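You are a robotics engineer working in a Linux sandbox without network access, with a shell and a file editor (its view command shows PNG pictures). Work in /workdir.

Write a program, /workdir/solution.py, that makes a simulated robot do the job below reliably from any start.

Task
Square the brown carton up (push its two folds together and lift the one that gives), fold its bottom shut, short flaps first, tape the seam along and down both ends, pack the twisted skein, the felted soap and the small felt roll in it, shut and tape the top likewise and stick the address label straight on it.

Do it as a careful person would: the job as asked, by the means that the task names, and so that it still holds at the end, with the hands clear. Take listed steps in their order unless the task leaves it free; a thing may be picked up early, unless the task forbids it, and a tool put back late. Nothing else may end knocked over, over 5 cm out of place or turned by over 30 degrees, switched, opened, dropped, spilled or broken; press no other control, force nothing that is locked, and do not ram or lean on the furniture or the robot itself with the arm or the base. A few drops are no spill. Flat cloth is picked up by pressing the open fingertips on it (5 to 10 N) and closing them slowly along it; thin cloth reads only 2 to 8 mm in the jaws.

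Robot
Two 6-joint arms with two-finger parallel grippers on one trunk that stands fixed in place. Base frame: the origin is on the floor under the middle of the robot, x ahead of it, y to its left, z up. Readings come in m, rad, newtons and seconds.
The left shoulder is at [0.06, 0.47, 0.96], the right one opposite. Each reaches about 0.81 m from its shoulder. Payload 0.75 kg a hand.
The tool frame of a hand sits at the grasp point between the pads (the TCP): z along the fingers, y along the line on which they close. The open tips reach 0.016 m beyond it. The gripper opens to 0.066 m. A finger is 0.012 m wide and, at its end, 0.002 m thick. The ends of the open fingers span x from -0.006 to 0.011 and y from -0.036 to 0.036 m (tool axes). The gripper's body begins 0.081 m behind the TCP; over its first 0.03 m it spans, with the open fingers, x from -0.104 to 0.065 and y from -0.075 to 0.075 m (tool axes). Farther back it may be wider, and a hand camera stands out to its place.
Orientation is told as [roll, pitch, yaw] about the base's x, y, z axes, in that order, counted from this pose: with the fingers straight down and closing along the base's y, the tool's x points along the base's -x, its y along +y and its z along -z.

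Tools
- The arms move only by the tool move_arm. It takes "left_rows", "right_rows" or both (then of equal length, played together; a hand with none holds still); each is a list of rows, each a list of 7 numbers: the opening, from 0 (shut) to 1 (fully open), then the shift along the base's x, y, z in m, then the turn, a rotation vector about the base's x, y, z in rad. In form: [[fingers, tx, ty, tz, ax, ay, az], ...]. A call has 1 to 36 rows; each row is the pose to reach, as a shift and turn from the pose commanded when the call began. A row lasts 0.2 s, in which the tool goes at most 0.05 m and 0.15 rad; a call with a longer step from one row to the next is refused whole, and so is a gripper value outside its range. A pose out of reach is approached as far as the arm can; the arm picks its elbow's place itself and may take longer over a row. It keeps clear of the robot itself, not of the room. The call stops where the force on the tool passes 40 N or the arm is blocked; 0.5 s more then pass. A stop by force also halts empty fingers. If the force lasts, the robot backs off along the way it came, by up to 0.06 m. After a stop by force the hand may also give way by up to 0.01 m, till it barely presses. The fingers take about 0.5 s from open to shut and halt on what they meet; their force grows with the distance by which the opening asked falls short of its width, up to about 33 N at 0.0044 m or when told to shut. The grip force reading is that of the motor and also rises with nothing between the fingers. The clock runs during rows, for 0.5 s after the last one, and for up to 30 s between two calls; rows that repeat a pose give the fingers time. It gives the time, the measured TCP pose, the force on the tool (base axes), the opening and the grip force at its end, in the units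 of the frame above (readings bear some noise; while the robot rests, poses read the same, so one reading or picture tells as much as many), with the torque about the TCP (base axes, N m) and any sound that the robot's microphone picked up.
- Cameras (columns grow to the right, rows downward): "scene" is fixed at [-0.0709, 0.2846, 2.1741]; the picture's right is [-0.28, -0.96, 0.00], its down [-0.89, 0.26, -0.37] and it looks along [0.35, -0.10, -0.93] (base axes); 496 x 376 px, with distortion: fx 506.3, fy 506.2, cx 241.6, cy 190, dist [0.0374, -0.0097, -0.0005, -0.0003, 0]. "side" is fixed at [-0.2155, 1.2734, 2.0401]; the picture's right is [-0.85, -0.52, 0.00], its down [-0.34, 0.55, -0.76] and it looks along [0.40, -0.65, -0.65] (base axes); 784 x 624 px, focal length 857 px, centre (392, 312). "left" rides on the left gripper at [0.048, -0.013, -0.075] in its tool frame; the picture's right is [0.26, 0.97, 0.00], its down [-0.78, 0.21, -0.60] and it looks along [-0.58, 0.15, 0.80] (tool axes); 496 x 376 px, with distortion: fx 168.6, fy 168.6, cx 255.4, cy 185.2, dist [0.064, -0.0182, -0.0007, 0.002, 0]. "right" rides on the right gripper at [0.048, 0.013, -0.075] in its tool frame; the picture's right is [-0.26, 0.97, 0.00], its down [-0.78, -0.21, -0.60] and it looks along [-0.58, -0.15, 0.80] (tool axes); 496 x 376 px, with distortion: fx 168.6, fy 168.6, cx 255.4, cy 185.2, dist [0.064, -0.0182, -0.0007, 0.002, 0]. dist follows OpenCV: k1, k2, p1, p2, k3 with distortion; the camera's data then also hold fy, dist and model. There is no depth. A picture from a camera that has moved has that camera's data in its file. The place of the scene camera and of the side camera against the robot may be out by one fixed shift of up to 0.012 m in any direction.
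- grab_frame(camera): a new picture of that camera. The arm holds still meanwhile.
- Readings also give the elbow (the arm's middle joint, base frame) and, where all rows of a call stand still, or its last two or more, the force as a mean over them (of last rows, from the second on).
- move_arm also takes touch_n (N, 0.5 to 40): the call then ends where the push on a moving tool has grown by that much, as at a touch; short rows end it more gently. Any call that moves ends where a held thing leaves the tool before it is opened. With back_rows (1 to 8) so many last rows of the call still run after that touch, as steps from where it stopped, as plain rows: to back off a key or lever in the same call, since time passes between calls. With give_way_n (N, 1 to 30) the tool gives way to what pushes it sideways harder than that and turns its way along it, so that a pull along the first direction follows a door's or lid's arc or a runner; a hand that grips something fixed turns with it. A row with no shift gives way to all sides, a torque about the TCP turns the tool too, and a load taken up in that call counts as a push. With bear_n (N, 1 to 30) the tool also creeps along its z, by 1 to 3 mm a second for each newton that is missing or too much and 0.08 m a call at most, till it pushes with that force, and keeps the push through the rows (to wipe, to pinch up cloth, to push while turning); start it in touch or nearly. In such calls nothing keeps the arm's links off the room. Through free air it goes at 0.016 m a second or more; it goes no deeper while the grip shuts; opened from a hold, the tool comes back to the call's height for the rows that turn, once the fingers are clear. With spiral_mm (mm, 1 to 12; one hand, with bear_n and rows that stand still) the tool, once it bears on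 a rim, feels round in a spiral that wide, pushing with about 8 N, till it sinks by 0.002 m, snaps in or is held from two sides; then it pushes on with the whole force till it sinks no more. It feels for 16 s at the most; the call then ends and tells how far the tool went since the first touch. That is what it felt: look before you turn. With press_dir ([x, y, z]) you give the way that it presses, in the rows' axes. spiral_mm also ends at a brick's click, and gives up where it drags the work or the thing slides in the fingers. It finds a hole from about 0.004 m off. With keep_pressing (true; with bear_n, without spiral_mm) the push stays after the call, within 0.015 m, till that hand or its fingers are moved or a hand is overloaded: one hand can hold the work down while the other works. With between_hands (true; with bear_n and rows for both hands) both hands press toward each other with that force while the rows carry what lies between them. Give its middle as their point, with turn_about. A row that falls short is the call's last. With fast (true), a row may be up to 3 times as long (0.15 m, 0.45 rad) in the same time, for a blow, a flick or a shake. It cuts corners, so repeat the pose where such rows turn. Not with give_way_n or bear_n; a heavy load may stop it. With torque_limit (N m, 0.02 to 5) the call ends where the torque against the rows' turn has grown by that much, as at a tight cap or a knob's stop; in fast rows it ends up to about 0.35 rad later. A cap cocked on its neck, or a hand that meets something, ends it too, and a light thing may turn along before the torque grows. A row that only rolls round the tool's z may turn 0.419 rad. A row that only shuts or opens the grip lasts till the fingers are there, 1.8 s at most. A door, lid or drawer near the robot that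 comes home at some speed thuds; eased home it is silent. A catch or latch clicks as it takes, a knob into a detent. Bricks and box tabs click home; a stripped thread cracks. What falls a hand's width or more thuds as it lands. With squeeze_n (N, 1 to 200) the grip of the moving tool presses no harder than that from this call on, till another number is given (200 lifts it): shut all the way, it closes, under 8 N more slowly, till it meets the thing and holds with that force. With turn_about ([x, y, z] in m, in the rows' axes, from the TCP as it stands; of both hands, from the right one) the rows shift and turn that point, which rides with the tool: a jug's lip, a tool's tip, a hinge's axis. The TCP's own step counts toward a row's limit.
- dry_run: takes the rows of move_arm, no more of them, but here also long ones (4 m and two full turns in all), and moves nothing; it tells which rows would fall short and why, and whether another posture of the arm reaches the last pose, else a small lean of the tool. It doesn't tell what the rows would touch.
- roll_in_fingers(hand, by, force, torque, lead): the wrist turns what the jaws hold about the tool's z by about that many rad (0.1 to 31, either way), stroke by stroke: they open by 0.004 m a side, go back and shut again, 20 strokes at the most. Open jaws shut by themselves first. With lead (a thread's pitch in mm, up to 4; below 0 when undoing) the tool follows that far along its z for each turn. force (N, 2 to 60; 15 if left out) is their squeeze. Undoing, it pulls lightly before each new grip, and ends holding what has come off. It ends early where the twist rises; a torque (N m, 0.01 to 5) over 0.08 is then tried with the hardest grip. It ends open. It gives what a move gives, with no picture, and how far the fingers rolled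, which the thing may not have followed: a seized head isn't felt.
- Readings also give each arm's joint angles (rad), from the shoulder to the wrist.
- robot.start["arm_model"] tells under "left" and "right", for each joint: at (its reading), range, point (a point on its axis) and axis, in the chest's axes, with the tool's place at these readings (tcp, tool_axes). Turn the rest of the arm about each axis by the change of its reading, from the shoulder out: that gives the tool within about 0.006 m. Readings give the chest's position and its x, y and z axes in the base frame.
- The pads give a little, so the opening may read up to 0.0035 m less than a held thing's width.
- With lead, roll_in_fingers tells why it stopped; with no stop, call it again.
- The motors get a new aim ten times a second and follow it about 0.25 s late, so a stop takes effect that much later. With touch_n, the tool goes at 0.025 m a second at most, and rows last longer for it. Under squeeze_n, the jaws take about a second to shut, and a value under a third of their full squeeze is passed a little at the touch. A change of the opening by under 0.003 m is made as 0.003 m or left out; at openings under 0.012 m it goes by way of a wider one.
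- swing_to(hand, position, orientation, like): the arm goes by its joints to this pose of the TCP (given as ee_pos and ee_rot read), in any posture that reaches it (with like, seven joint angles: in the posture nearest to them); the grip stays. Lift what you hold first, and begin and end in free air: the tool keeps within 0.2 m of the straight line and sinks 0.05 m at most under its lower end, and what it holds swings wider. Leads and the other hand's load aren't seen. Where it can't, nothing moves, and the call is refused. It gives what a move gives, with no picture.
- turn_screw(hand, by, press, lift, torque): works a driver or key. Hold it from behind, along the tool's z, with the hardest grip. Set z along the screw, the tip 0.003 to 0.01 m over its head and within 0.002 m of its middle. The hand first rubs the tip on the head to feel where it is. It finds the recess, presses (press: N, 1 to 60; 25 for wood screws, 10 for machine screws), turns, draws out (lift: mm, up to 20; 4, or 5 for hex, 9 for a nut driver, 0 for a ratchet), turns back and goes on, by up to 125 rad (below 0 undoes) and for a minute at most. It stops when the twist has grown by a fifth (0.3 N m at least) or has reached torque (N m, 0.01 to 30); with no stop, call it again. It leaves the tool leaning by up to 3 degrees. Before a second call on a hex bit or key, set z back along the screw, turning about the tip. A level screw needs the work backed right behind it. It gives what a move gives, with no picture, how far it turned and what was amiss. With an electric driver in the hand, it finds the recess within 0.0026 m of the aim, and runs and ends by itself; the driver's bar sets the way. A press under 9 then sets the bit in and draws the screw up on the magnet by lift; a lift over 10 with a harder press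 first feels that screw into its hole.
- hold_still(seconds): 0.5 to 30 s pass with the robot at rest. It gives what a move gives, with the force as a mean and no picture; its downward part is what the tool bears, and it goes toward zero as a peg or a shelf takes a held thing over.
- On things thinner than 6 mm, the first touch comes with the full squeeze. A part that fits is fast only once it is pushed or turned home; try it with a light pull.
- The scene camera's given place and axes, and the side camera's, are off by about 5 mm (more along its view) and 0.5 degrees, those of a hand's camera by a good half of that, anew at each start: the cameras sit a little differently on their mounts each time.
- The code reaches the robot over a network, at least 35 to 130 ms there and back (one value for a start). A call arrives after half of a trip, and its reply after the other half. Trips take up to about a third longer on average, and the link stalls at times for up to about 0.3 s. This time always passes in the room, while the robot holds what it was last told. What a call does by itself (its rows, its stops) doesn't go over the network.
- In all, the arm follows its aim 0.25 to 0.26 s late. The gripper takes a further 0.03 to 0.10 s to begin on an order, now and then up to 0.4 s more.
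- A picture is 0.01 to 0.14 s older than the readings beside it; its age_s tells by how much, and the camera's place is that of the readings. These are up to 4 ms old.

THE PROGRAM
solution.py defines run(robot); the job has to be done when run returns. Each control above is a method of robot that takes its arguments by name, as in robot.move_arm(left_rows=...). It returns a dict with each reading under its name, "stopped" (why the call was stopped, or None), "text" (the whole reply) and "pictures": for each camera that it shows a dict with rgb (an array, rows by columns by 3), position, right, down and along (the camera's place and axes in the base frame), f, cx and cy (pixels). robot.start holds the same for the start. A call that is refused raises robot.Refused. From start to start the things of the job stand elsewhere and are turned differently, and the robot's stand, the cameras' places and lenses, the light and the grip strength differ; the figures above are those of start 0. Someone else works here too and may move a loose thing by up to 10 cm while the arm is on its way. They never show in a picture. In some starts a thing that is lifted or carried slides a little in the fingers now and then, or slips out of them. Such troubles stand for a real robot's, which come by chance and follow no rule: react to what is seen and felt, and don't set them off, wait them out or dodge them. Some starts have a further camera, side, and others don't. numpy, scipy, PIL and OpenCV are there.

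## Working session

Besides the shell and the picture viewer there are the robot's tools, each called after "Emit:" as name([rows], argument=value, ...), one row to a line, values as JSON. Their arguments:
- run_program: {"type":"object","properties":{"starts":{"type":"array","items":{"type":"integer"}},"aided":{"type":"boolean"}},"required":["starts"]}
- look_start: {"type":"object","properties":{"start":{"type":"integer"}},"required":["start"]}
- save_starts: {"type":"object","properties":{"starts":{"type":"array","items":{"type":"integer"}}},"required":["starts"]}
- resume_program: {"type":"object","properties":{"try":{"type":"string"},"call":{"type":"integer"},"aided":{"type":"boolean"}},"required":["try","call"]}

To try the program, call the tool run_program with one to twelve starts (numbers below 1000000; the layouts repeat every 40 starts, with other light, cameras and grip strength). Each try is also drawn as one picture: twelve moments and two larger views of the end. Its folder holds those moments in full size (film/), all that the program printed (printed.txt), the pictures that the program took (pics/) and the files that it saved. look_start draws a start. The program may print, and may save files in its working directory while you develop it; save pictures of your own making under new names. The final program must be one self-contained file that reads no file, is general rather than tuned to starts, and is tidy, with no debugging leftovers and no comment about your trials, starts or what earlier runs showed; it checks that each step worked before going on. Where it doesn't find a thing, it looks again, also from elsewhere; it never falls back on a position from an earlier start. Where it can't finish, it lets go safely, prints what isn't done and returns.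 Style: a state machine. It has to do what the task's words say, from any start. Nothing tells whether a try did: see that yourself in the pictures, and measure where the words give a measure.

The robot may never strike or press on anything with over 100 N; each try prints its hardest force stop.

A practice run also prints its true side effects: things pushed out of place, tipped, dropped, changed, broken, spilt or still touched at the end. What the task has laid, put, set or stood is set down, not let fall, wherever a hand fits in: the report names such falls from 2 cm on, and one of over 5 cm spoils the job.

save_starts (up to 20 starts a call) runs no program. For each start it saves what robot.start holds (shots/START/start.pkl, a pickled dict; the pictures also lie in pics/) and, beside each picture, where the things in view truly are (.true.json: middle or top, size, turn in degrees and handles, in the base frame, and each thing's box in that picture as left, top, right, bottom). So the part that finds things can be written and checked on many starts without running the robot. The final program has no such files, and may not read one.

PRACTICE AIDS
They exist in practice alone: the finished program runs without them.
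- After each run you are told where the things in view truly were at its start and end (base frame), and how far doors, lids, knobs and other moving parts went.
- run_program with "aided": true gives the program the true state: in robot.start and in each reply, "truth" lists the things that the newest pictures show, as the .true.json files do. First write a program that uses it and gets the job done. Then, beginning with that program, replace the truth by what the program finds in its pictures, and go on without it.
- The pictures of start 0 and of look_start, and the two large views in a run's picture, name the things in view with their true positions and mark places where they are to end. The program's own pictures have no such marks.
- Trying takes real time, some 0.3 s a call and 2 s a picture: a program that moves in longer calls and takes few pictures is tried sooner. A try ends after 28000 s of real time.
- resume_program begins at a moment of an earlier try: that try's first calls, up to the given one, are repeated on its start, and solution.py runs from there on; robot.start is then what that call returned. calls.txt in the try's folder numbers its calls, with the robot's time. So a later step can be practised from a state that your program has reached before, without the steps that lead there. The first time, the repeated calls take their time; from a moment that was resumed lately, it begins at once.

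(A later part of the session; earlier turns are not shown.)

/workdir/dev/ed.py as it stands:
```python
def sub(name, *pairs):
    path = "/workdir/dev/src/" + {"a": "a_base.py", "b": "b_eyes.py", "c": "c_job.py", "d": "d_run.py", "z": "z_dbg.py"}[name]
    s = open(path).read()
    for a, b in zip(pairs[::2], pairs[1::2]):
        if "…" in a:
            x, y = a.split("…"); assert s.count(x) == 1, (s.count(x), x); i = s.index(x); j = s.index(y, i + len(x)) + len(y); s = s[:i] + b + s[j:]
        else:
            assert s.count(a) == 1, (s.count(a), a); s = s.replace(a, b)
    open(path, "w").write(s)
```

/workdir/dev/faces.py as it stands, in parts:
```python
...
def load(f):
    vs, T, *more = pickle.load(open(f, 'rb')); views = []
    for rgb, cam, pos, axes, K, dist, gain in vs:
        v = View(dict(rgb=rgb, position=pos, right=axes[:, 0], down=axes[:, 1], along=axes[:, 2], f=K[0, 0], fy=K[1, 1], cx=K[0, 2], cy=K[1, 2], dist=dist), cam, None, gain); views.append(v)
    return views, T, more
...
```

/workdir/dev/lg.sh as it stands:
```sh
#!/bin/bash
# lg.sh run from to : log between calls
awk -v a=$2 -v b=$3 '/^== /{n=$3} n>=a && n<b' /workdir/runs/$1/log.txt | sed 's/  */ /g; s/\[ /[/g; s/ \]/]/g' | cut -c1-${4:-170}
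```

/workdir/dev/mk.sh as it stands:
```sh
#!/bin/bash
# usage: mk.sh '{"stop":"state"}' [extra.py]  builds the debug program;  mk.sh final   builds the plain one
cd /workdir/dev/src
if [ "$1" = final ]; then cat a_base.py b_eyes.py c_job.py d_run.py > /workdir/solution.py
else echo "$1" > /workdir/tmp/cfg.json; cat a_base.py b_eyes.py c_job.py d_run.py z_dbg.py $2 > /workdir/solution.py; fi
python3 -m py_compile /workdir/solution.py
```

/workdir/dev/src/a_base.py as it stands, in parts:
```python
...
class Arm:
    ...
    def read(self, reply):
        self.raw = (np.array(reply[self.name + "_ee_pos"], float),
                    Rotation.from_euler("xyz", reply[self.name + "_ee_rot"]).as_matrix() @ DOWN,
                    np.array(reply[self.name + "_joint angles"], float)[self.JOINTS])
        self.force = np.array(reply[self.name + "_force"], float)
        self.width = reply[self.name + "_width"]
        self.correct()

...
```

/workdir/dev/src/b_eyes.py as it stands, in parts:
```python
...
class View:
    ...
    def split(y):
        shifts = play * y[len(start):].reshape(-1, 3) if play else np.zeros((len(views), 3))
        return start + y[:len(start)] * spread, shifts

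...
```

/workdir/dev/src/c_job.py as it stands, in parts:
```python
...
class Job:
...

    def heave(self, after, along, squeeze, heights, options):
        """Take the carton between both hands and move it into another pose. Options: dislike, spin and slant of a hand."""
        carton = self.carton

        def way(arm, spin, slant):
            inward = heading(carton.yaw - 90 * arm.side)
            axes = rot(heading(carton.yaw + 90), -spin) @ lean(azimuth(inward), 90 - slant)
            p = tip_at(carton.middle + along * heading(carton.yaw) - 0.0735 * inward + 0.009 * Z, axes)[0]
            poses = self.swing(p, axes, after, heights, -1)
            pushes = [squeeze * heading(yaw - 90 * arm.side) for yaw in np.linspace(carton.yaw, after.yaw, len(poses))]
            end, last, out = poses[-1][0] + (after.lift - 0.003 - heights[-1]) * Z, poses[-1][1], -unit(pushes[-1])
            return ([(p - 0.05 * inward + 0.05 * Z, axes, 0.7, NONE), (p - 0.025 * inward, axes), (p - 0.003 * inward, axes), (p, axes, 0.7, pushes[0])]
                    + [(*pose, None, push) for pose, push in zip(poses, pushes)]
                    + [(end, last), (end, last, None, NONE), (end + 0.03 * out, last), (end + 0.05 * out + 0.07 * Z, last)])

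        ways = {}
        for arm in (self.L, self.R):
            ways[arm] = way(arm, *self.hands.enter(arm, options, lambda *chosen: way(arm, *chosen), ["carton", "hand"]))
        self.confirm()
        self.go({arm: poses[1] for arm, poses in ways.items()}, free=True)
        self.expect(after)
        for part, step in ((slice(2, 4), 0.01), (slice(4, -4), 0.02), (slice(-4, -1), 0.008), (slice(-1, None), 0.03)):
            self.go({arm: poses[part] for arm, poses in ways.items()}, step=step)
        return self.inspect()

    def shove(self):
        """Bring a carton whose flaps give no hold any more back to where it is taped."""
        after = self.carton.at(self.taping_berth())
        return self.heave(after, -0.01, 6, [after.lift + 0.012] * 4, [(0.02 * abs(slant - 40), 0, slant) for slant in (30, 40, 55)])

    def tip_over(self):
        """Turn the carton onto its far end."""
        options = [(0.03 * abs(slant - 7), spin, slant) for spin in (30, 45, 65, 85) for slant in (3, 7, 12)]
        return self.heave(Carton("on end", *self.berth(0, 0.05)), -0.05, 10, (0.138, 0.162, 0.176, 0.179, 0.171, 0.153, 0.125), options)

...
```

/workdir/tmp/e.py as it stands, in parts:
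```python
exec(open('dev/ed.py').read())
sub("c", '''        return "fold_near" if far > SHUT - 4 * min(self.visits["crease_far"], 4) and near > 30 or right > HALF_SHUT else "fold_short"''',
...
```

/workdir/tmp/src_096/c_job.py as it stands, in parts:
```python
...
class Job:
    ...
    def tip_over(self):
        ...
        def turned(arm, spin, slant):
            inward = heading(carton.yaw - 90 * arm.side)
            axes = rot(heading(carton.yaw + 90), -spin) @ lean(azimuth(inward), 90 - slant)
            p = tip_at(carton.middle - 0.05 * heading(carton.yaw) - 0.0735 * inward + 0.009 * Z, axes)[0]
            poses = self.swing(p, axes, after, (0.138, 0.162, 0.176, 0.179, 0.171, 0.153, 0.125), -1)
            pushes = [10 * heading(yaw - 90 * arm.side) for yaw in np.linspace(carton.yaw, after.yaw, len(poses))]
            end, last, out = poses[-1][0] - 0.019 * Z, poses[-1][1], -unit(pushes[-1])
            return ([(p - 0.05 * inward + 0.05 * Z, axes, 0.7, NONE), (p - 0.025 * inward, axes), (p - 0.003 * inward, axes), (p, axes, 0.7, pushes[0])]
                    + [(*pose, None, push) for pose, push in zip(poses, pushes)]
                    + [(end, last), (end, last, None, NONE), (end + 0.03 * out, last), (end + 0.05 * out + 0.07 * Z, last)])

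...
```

Emit:
resume_program(try="132_start36", call=284, aided=true)

```text
start 36: the program ran to its end; ended at 507 s after 53 calls; force stops 0; side effects: none; picture: runs/135_start36/film.png
truly, at the start (base frame, m): brown carton middle [0.419, 0.108, 0.742], turned -90.0 degrees; twisted skein middle [0.37, 0.472, 0.758], turned -126.0 degrees; brown carton inside top [0.374, 0.109, 0.813], turned -90.0 degrees; felted soap middle [0.417, 0.279, 0.756], turned 95.0 degrees; small felt roll middle [0.512, 0.407, 0.759], turned -46.0 degrees; address label middle [0.485, -0.424, 0.815], turned -94.0 degrees; brown carton back bottom flap middle [0.332, -0.031, 0.751], turned to 0.0 degrees (shut 90.0, open 0.0); brown carton back wall middle [0.418, -0.032, 0.751], turned to 178.0 degrees (shut 90.0, open 0.0); brown carton back top flap middle [0.504, -0.032, 0.751], turned to 0.0 degrees (shut 90.0, open 0.0); brown carton front bottom flap middle [0.333, 0.109, 0.742], turned to 0.0 degrees (shut 90.0, open 0.0); brown carton left bottom flap middle [0.337, 0.144, 0.748], turned to 0.0 degrees (shut 90.0, open 0.0); brown carton left wall middle [0.419, 0.143, 0.748], turned to 2.0 degrees (shut 90.0, open 0.0); brown carton front top flap middle [0.505, 0.108, 0.742], turned to 0.0 degrees (shut 90.0, open 0.0); brown carton left top flap middle [0.502, 0.143, 0.748], turned to 0.0 degrees (shut 90.0, open 0.0); teal tape gun middle [0.463, -0.277, 0.769], turned 0.0 degrees; leaflet middle [0.657, 0.323, 0.887], turned -88.0 degrees
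truly, at the end (base frame, m): brown carton middle [0.29, -0.03, 0.861], turned -25.0 degrees; twisted skein middle [0.37, 0.472, 0.758], turned -126.0 degrees; brown carton inside top [0.32, 0.036, 0.906], turned -25.0 degrees; felted soap middle [0.421, 0.323, 0.756], turned 153.0 degrees; small felt roll middle [0.512, 0.407, 0.759], turned -46.0 degrees; address label middle [0.485, -0.424, 0.815], turned -94.0 degrees; brown carton back bottom flap middle [0.351, 0.086, 0.945], turned to 21.8 degrees (shut 90.0, open 0.0); brown carton front bottom flap middle [0.3, -0.008, 0.938], turned to 41.8 degrees (shut 90.0, open 0.0); brown carton left bottom flap middle [0.258, 0.063, 0.909], turned to 88.4 degrees (shut 90.0, open 0.0); brown carton back wall middle [0.356, 0.098, 0.861], turned to 92.8 degrees (shut 90.0, open 0.0); brown carton right bottom flap middle [0.389, 0.006, 0.907], turned to 92.1 degrees (shut 90.0, open 0.0); brown carton left wall middle [0.226, 0.079, 0.861], turned to 87.2 degrees (shut 90.0, open 0.0); brown carton right wall middle [0.42, -0.01, 0.861], turned to 87.2 degrees (shut 90.0, open 0.0); brown carton back top flap middle [0.356, 0.098, 0.775], turned to 0.6 degrees (shut 90.0, open 0.0); brown carton left top flap middle [0.226, 0.08, 0.779], turned to -1.2 degrees (shut 90.0, open 0.0); brown carton front top flap middle [0.292, -0.025, 0.775], turned to 7.3 degrees (shut 90.0, open 0.0)
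truly, parts that move: brown carton back bottom flap turns from 90 (shut) to 0 (open) degrees: 0 at the start, 0 to 21.8 on the way, 21.8 at the end; brown carton back wall turns from 90 (shut) to 0 (open) degrees: 178 at the start, 92.7 to 178 on the way, 92.8 at the end; brown carton back top flap turns from 90 (shut) to 0 (open) degrees: 0 at the start, 0 to 0.6 on the way, 0.6 at the end; brown carton front bottom flap turns from 90 (shut) to 0 (open) degrees: 0 at the start, 0 to 41.8 on the way, 41.8 at the end; brown carton left bottom flap turns from 90 (shut) to 0 (open) degrees: 0 at the start, 0 to 88.4 on the way, 88.4 at the end; brown carton left wall turns from 90 (shut) to 0 (open) degrees: 2 at the start, 2 to 87.3 on the way, 87.2 at the end; brown carton front top flap turns from 90 (shut) to 0 (open) degrees: 0 at the start, 0 to 7.4 on the way, 7.3 at the end; brown carton left top flap turns from 90 (shut) to 0 (open) degrees: 0 at the start, -1.2 to 0 on the way, -1.2 at the end
resumed 134_start36/state284.key shove 0.000
  FIT 304 bot 0.326 0.036 -26 sh-1 q0.81 3,-0,-0@95/92 3,2,-0@21/22 4,3,-0@14/88 3,2,-0@45/42
shove@284 shove@304 -> shove
```

```bash
cd /workdir; dev/lg.sh 135_start36 284 400 190 | grep -A1 "heave:" | sed 's/W87[^c]*c /c /' | head -32; ls runs/135_start36/pics | tr '\n' ' ' | sed 's/[0-9]*_[a-z]*\.\(true\.\)*json//g' | tr -s ' '
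```

```text
 [290 489s heave:1948] l [0.358 0.113 0.87] e[0 -1 0] r0 F[2 0 2] w0.0459 r [0.257 -0.055 0.87] e[-1 1 -1] r0 F[-2 -4 2] w0.0459
 c [0.273, -0.038, 0.861] -31 t90
 [291 490s heave:1951] l [0.346 0.095 0.868] e[-1 0 -2] r0 F[2 0 2] w0.0459 r [0.27 -0.036 0.871] e[1 1 1] r0 F[-3 -5 0] w0.0459
 c [0.273, -0.037, 0.861] -31 t90
 [292 492s heave:1951] l [0.346 0.094 0.868] e[1 1 -3] r0 F[1 8 1] w0.0459 r [0.272 -0.035 0.87] e[1 0 0] r0 F[-7 -12 0] w0.0459
 c [0.273, -0.035, 0.861] -31 t90
 [293 493s heave:1951] l [0.345 0.094 0.878] e[-1 2 -4] r1 F[5 4 -4] w0.0459 r [0.271 -0.035 0.881] e[1 0 -2] r1 F[-3 -6 -4] w0.0459
 c [0.273, -0.035, 0.861] -31 t90
 [294 494s heave:1951] l [0.359 0.092 0.882] e[-1 2 -1] r0 F[-2 11 1] w0.0459 r [0.291 -0.04 0.883] e[1 -1 1] r0 F[-7 -12 1] w0.0459
 c [0.28, -0.033, 0.861] -29 t90
 [295 495s heave:1951] l [0.375 0.089 0.881] e[0 1 -2] r0 F[-2 9 2] w0.0459 r [0.311 -0.045 0.883] e[1 -1 1] r0 F[-7 -12 0] w0.0459
 c [0.285, -0.031, 0.861] -27 t90
 [296 496s heave:1951] l [0.39 0.087 0.882] e[0 1 -1] r0 F[-1 8 2] w0.0459 r [0.331 -0.049 0.883] e[1 -1 1] r0 F[-7 -12 1] w0.0459
 c [0.29, -0.03, 0.861] -24 t90
 [297 497s heave:1951] l [0.391 0.088 0.866] e[1 2 -1] r0 F[3 6 3] w0.0459 r [0.332 -0.048 0.87] e[2 0 2] r0 F[-2 -6 2] w0.0459
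 c [0.291, -0.029, 0.861] -25 t90
 [298 499s heave:1951] l [0.39 0.088 0.864] e[1 2 -4] r0 F[0 2 1] w0.0459 r [0.331 -0.049 0.867] e[1 -1 -1] r0 F[-1 -2 1] w0.0459
 c [0.29, -0.03, 0.861] -25 t90
 [299 501s heave:1951] l [0.401 0.113 0.863] e[-1 -1 -4] r0 F[7 -4 -3] w0.0459 r [0.319 -0.075 0.868] e[1 1 1] r0 F[4 6 -3] w0.0459
 c [0.29, -0.03, 0.861] -25 t90
 [300 503s heave:1951] l [0.41 0.131 0.933] e[1 -1 -4] r0 F[2 -1 -4] w0.0459 r [0.31 -0.094 0.937] e[0 -1 0] r0 F[0 0 -4] w0.0459
 c [0.29, -0.03, 0.861] -25 t90
 327_scene.png 330_left.png 331_right.png 332_scene.png 334_scene.png 335_right.png 336_left.png 338_scene.png 339_right.png 340_left.png 342_scene.png 343_right.png 344_left.png 346_scene.png 347_right.png 348_left.png 350_scene.png 351_right.png 352_left.png 354_scene.png 355_right.png 356_left.png 358_scene.png 359_right.png 360_left.png 362_scene.png 363_right.png 364_left.png 366_scene.png 367_right.png 368_left.png 370_scene.png 371_right.png 372_left.png 374_scene.png 375_right.png 376_left.png 378_left.png 379_right.png 380_scene.png 
```

```bash
cd /workdir; python3 - <<'E'
exec(open('dev/ed.py').read())
sub("c",
'def heave(self, after, along, squeeze, heights, options):', 'def heave(self, after, along, heights, options):',
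'pushes = [squeeze * heading', 'pushes = [10 * heading',
'self.heave(after, -0.01, 6, [after.lift + 0.012] * 4, [(0.02 * abs(slant - 40), 0, slant) for slant in (30, 40, 55)])',
'self.heave(after, -0.01, [after.lift + 0.012] * 4, [(0.02 * slant, 0, slant) for slant in (10, 20, 30, 40, 55)])',
'-0.05, 10, (0.138', '-0.05, (0.138')
E
dev/mk.sh '{"max":7,"lines":2,"stop":"shove","peek":["heave"],"every":1,"cams":["scene"]}'; sed -i 's/"stop":"shove"/"stop":"fold_right"/' tmp/cfg.json
```

```text
(no output)
```

Emit:
resume_program(try="132_start36", call=284, aided=true)

```text
start 36: the program ran to its end; ended at 507 s after 31 calls; force stops 0; side effects: none; picture: runs/136_start36/film.png
truly, at the start (base frame, m): brown carton middle [0.419, 0.108, 0.742], turned -90.0 degrees; twisted skein middle [0.37, 0.472, 0.758], turned -126.0 degrees; brown carton inside top [0.374, 0.109, 0.813], turned -90.0 degrees; felted soap middle [0.417, 0.279, 0.756], turned 95.0 degrees; small felt roll middle [0.512, 0.407, 0.759], turned -46.0 degrees; address label middle [0.485, -0.424, 0.815], turned -94.0 degrees; brown carton back bottom flap middle [0.332, -0.031, 0.751], turned to 0.0 degrees (shut 90.0, open 0.0); brown carton back wall middle [0.418, -0.032, 0.751], turned to 178.0 degrees (shut 90.0, open 0.0); brown carton back top flap middle [0.504, -0.032, 0.751], turned to 0.0 degrees (shut 90.0, open 0.0); brown carton front bottom flap middle [0.333, 0.109, 0.742], turned to 0.0 degrees (shut 90.0, open 0.0); brown carton left bottom flap middle [0.337, 0.144, 0.748], turned to 0.0 degrees (shut 90.0, open 0.0); brown carton left wall middle [0.419, 0.143, 0.748], turned to 2.0 degrees (shut 90.0, open 0.0); brown carton front top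 flap middle [0.505, 0.108, 0.742], turned to 0.0 degrees (shut 90.0, open 0.0); brown carton left top flap middle [0.502, 0.143, 0.748], turned to 0.0 degrees (shut 90.0, open 0.0); teal tape gun middle [0.463, -0.277, 0.769], turned 0.0 degrees; leaflet middle [0.657, 0.323, 0.887], turned -88.0 degrees
truly, at the end (base frame, m): brown carton middle [0.339, -0.051, 0.861], turned -24.0 degrees; twisted skein middle [0.37, 0.472, 0.758], turned -126.0 degrees; brown carton inside top [0.368, 0.015, 0.906], turned -24.0 degrees; felted soap middle [0.421, 0.323, 0.756], turned 153.0 degrees; small felt roll middle [0.512, 0.407, 0.759], turned -46.0 degrees; address label middle [0.485, -0.424, 0.815], turned -94.0 degrees; brown carton front bottom flap middle [0.348, -0.029, 0.938], turned to 41.8 degrees (shut 90.0, open 0.0); brown carton back bottom flap middle [0.398, 0.065, 0.945], turned to 21.8 degrees (shut 90.0, open 0.0); brown carton left bottom flap middle [0.305, 0.041, 0.909], turned to 88.4 degrees (shut 90.0, open 0.0); brown carton right bottom flap middle [0.437, -0.015, 0.907], turned to 92.2 degrees (shut 90.0, open 0.0); brown carton back wall middle [0.404, 0.077, 0.861], turned to 92.8 degrees (shut 90.0, open 0.0); brown carton left wall middle [0.274, 0.058, 0.861], turned to 87.2 degrees (shut 90.0, open 0.0); brown carton right wall middle [0.468, -0.031, 0.861], turned to 87.2 degrees (shut 90.0, open 0.0); brown carton front top flap middle [0.34, -0.046, 0.775], turned to 7.3 degrees (shut 90.0, open 0.0); brown carton left top flap middle [0.273, 0.058, 0.779], turned to -1.2 degrees (shut 90.0, open 0.0); brown carton back top flap middle [0.404, 0.077, 0.775], turned to 0.6 degrees (shut 90.0, open 0.0)
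truly, parts that move: brown carton back bottom flap turns from 90 (shut) to 0 (open) degrees: 0 at the start, 0 to 21.8 on the way, 21.8 at the end; brown carton back wall turns from 90 (shut) to 0 (open) degrees: 178 at the start, 92.7 to 178 on the way, 92.8 at the end; brown carton back top flap turns from 90 (shut) to 0 (open) degrees: 0 at the start, 0 to 0.6 on the way, 0.6 at the end; brown carton front bottom flap turns from 90 (shut) to 0 (open) degrees: 0 at the start, 0 to 41.8 on the way, 41.8 at the end; brown carton left bottom flap turns from 90 (shut) to 0 (open) degrees: 0 at the start, 0 to 88.4 on the way, 88.4 at the end; brown carton left wall turns from 90 (shut) to 0 (open) degrees: 2 at the start, 2 to 87.3 on the way, 87.2 at the end; brown carton front top flap turns from 90 (shut) to 0 (open) degrees: 0 at the start, 0 to 7.4 on the way, 7.3 at the end; brown carton left top flap turns from 90 (shut) to 0 (open) degrees: 0 at the start, -1.2 to 0 on the way, -1.2 at the end
resumed 135_start36/state284.key shove 0.000
shove@284 right@304 -> fold_right
```

```bash
cd /workdir; dev/lg.sh 136_start36 284 400 190 | grep -A1 "heave:\|choose" | sed 's/W87[^c]*c /c /' | head -24
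```

```text
 choose left [0.0, 10.0] [0.3 0.6 1.7 1.3 1.6 -2.3] 0.34
 [285 483s travel:528] l [0.37 0.135 0.92] e[-1 0 0] r0 F[1 -1 3] w0.0459
 choose right [0.0, 55.0] [1.2 -0. 2.1 -0.2 0.4 0.3] 1.48
 [286 488s travel:528] r [0.246 -0.076 0.92] e[1 1 -1] r0 F[3 6 -1] w0.0459
--
 [290 489s heave:1948] l [0.358 0.112 0.87] e[-1 -1 -1] r1 F[-1 0 2] w0.0459 r [0.257 -0.055 0.87] e[-1 1 -1] r0 F[-2 -4 1] w0.0459
 c [0.273, -0.038, 0.861] -31 t90
 [291 490s heave:1951] l [0.346 0.096 0.867] e[-1 1 -4] r0 F[7 -3 -5] w0.0459 r [0.27 -0.036 0.871] e[1 1 1] r0 F[-2 -6 0] w0.0459
 c [0.273, -0.037, 0.861] -31 t90
 [292 492s heave:1951] l [0.344 0.093 0.866] e[-1 1 -4] r0 F[11 7 -4] w0.0459 r [0.273 -0.035 0.87] e[2 -1 0] r0 F[-8 -14 2] w0.0459
 c [0.274, -0.036, 0.861] -31 t90
 [293 493s heave:1951] l [0.343 0.094 0.878] e[-2 2 -5] r0 F[11 6 -7] w0.0459 r [0.272 -0.035 0.881] e[1 -1 -2] r1 F[-6 -8 -5] w0.0459
 c [0.274, -0.035, 0.866] -31 t87
 [294 494s heave:1951] l [0.358 0.091 0.883] e[-3 1 0] r1 F[0 13 3] w0.0459 r [0.291 -0.041 0.883] e[1 -2 1] r0 F[-8 -15 0] w0.0459
 c [0.292, -0.04, 0.87] -29 t87
 [295 495s heave:1951] l [0.373 0.089 0.881] e[-2 0 -1] r0 F[-1 11 3] w0.0459 r [0.311 -0.044 0.884] e[1 -1 1] r0 F[-8 -14 0] w0.0459
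 c [0.314, -0.045, 0.87] -27 t88
 [296 496s heave:1951] l [0.388 0.087 0.881] e[-1 0 -2] r0 F[-1 11 3] w0.0459 r [0.33 -0.049 0.884] e[1 0 1] r0 F[-9 -15 0] w0.0459
 c [0.334, -0.049, 0.869] -24 t87
 [297 497s heave:1951] l [0.39 0.087 0.868] e[1 1 0] r0 F[-2 13 2] w0.0459 r [0.333 -0.048 0.871] e[3 0 4] r0 F[-3 -8 4] w0.0459
 c [0.336, -0.049, 0.862] -24 t90
 [298 498s heave:1951] l [0.393 0.086 0.867] e[4 0 0] r1 F[0 0 1] w0.0459 r [0.331 -0.049 0.867] e[1 -1 0] r0 F[1 2 2] w0.0459
 c [0.339, -0.051, 0.861] -24 t90
 [299 500s heave:1951] l [0.404 0.113 0.866] e[2 -1 -1] r1 F[1 -2 1] w0.0459 r [0.318 -0.076 0.868] e[0 0 0] r0 F[4 6 -2] w0.0459
```

```bash
cd /workdir; cat > tmp/c2.py <<'E'
exec(open('/workdir/dev/faces.py').read().split('if __name__')[0])
import glob
for f in sorted(glob.glob('/workdir/runs/129*/fit*.pkl') + glob.glob('/workdir/runs/132*/fit2*.pkl')):
    vs, T, *more = pickle.load(open(f, 'rb'))
    if more[0] == "on end" and more[1][2] == 0: print(f[14:], (more[-1][:4] - more[1][:4]).round(3))
E
python3 tmp/c2.py; dev/mk.sh '{"max":7,"lines":2}'
```

```text
129_start20/fit221.pkl [-0.  -0.  -0.7  0.2]
129_start23/fit217.pkl [-0.  -0.  -1.7 -0.5]
129_start25/fit225.pkl [-0.   0.  -2.6 -2.2]
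129_start27/fit229.pkl [-0.  -0.  -0.9 -1.1]
129_start28/fit287.pkl [-0.  -0.   0.3  1.9]
129_start29/fit221.pkl [-0.   0.   1.7 -2.3]
132_start25/fit227.pkl [-0.   0.  -0.6 -2.3]
132_start30/fit231.pkl [-0.   0.   0.4 -0.2]
132_start32/fit253.pkl [-0.   0.  -2.3 -0.7]
132_start34/fit234.pkl [-0.   0.   0.9 -0.7]
132_start35/fit233.pkl [-0.  -0.  -0.7  0.2]
```

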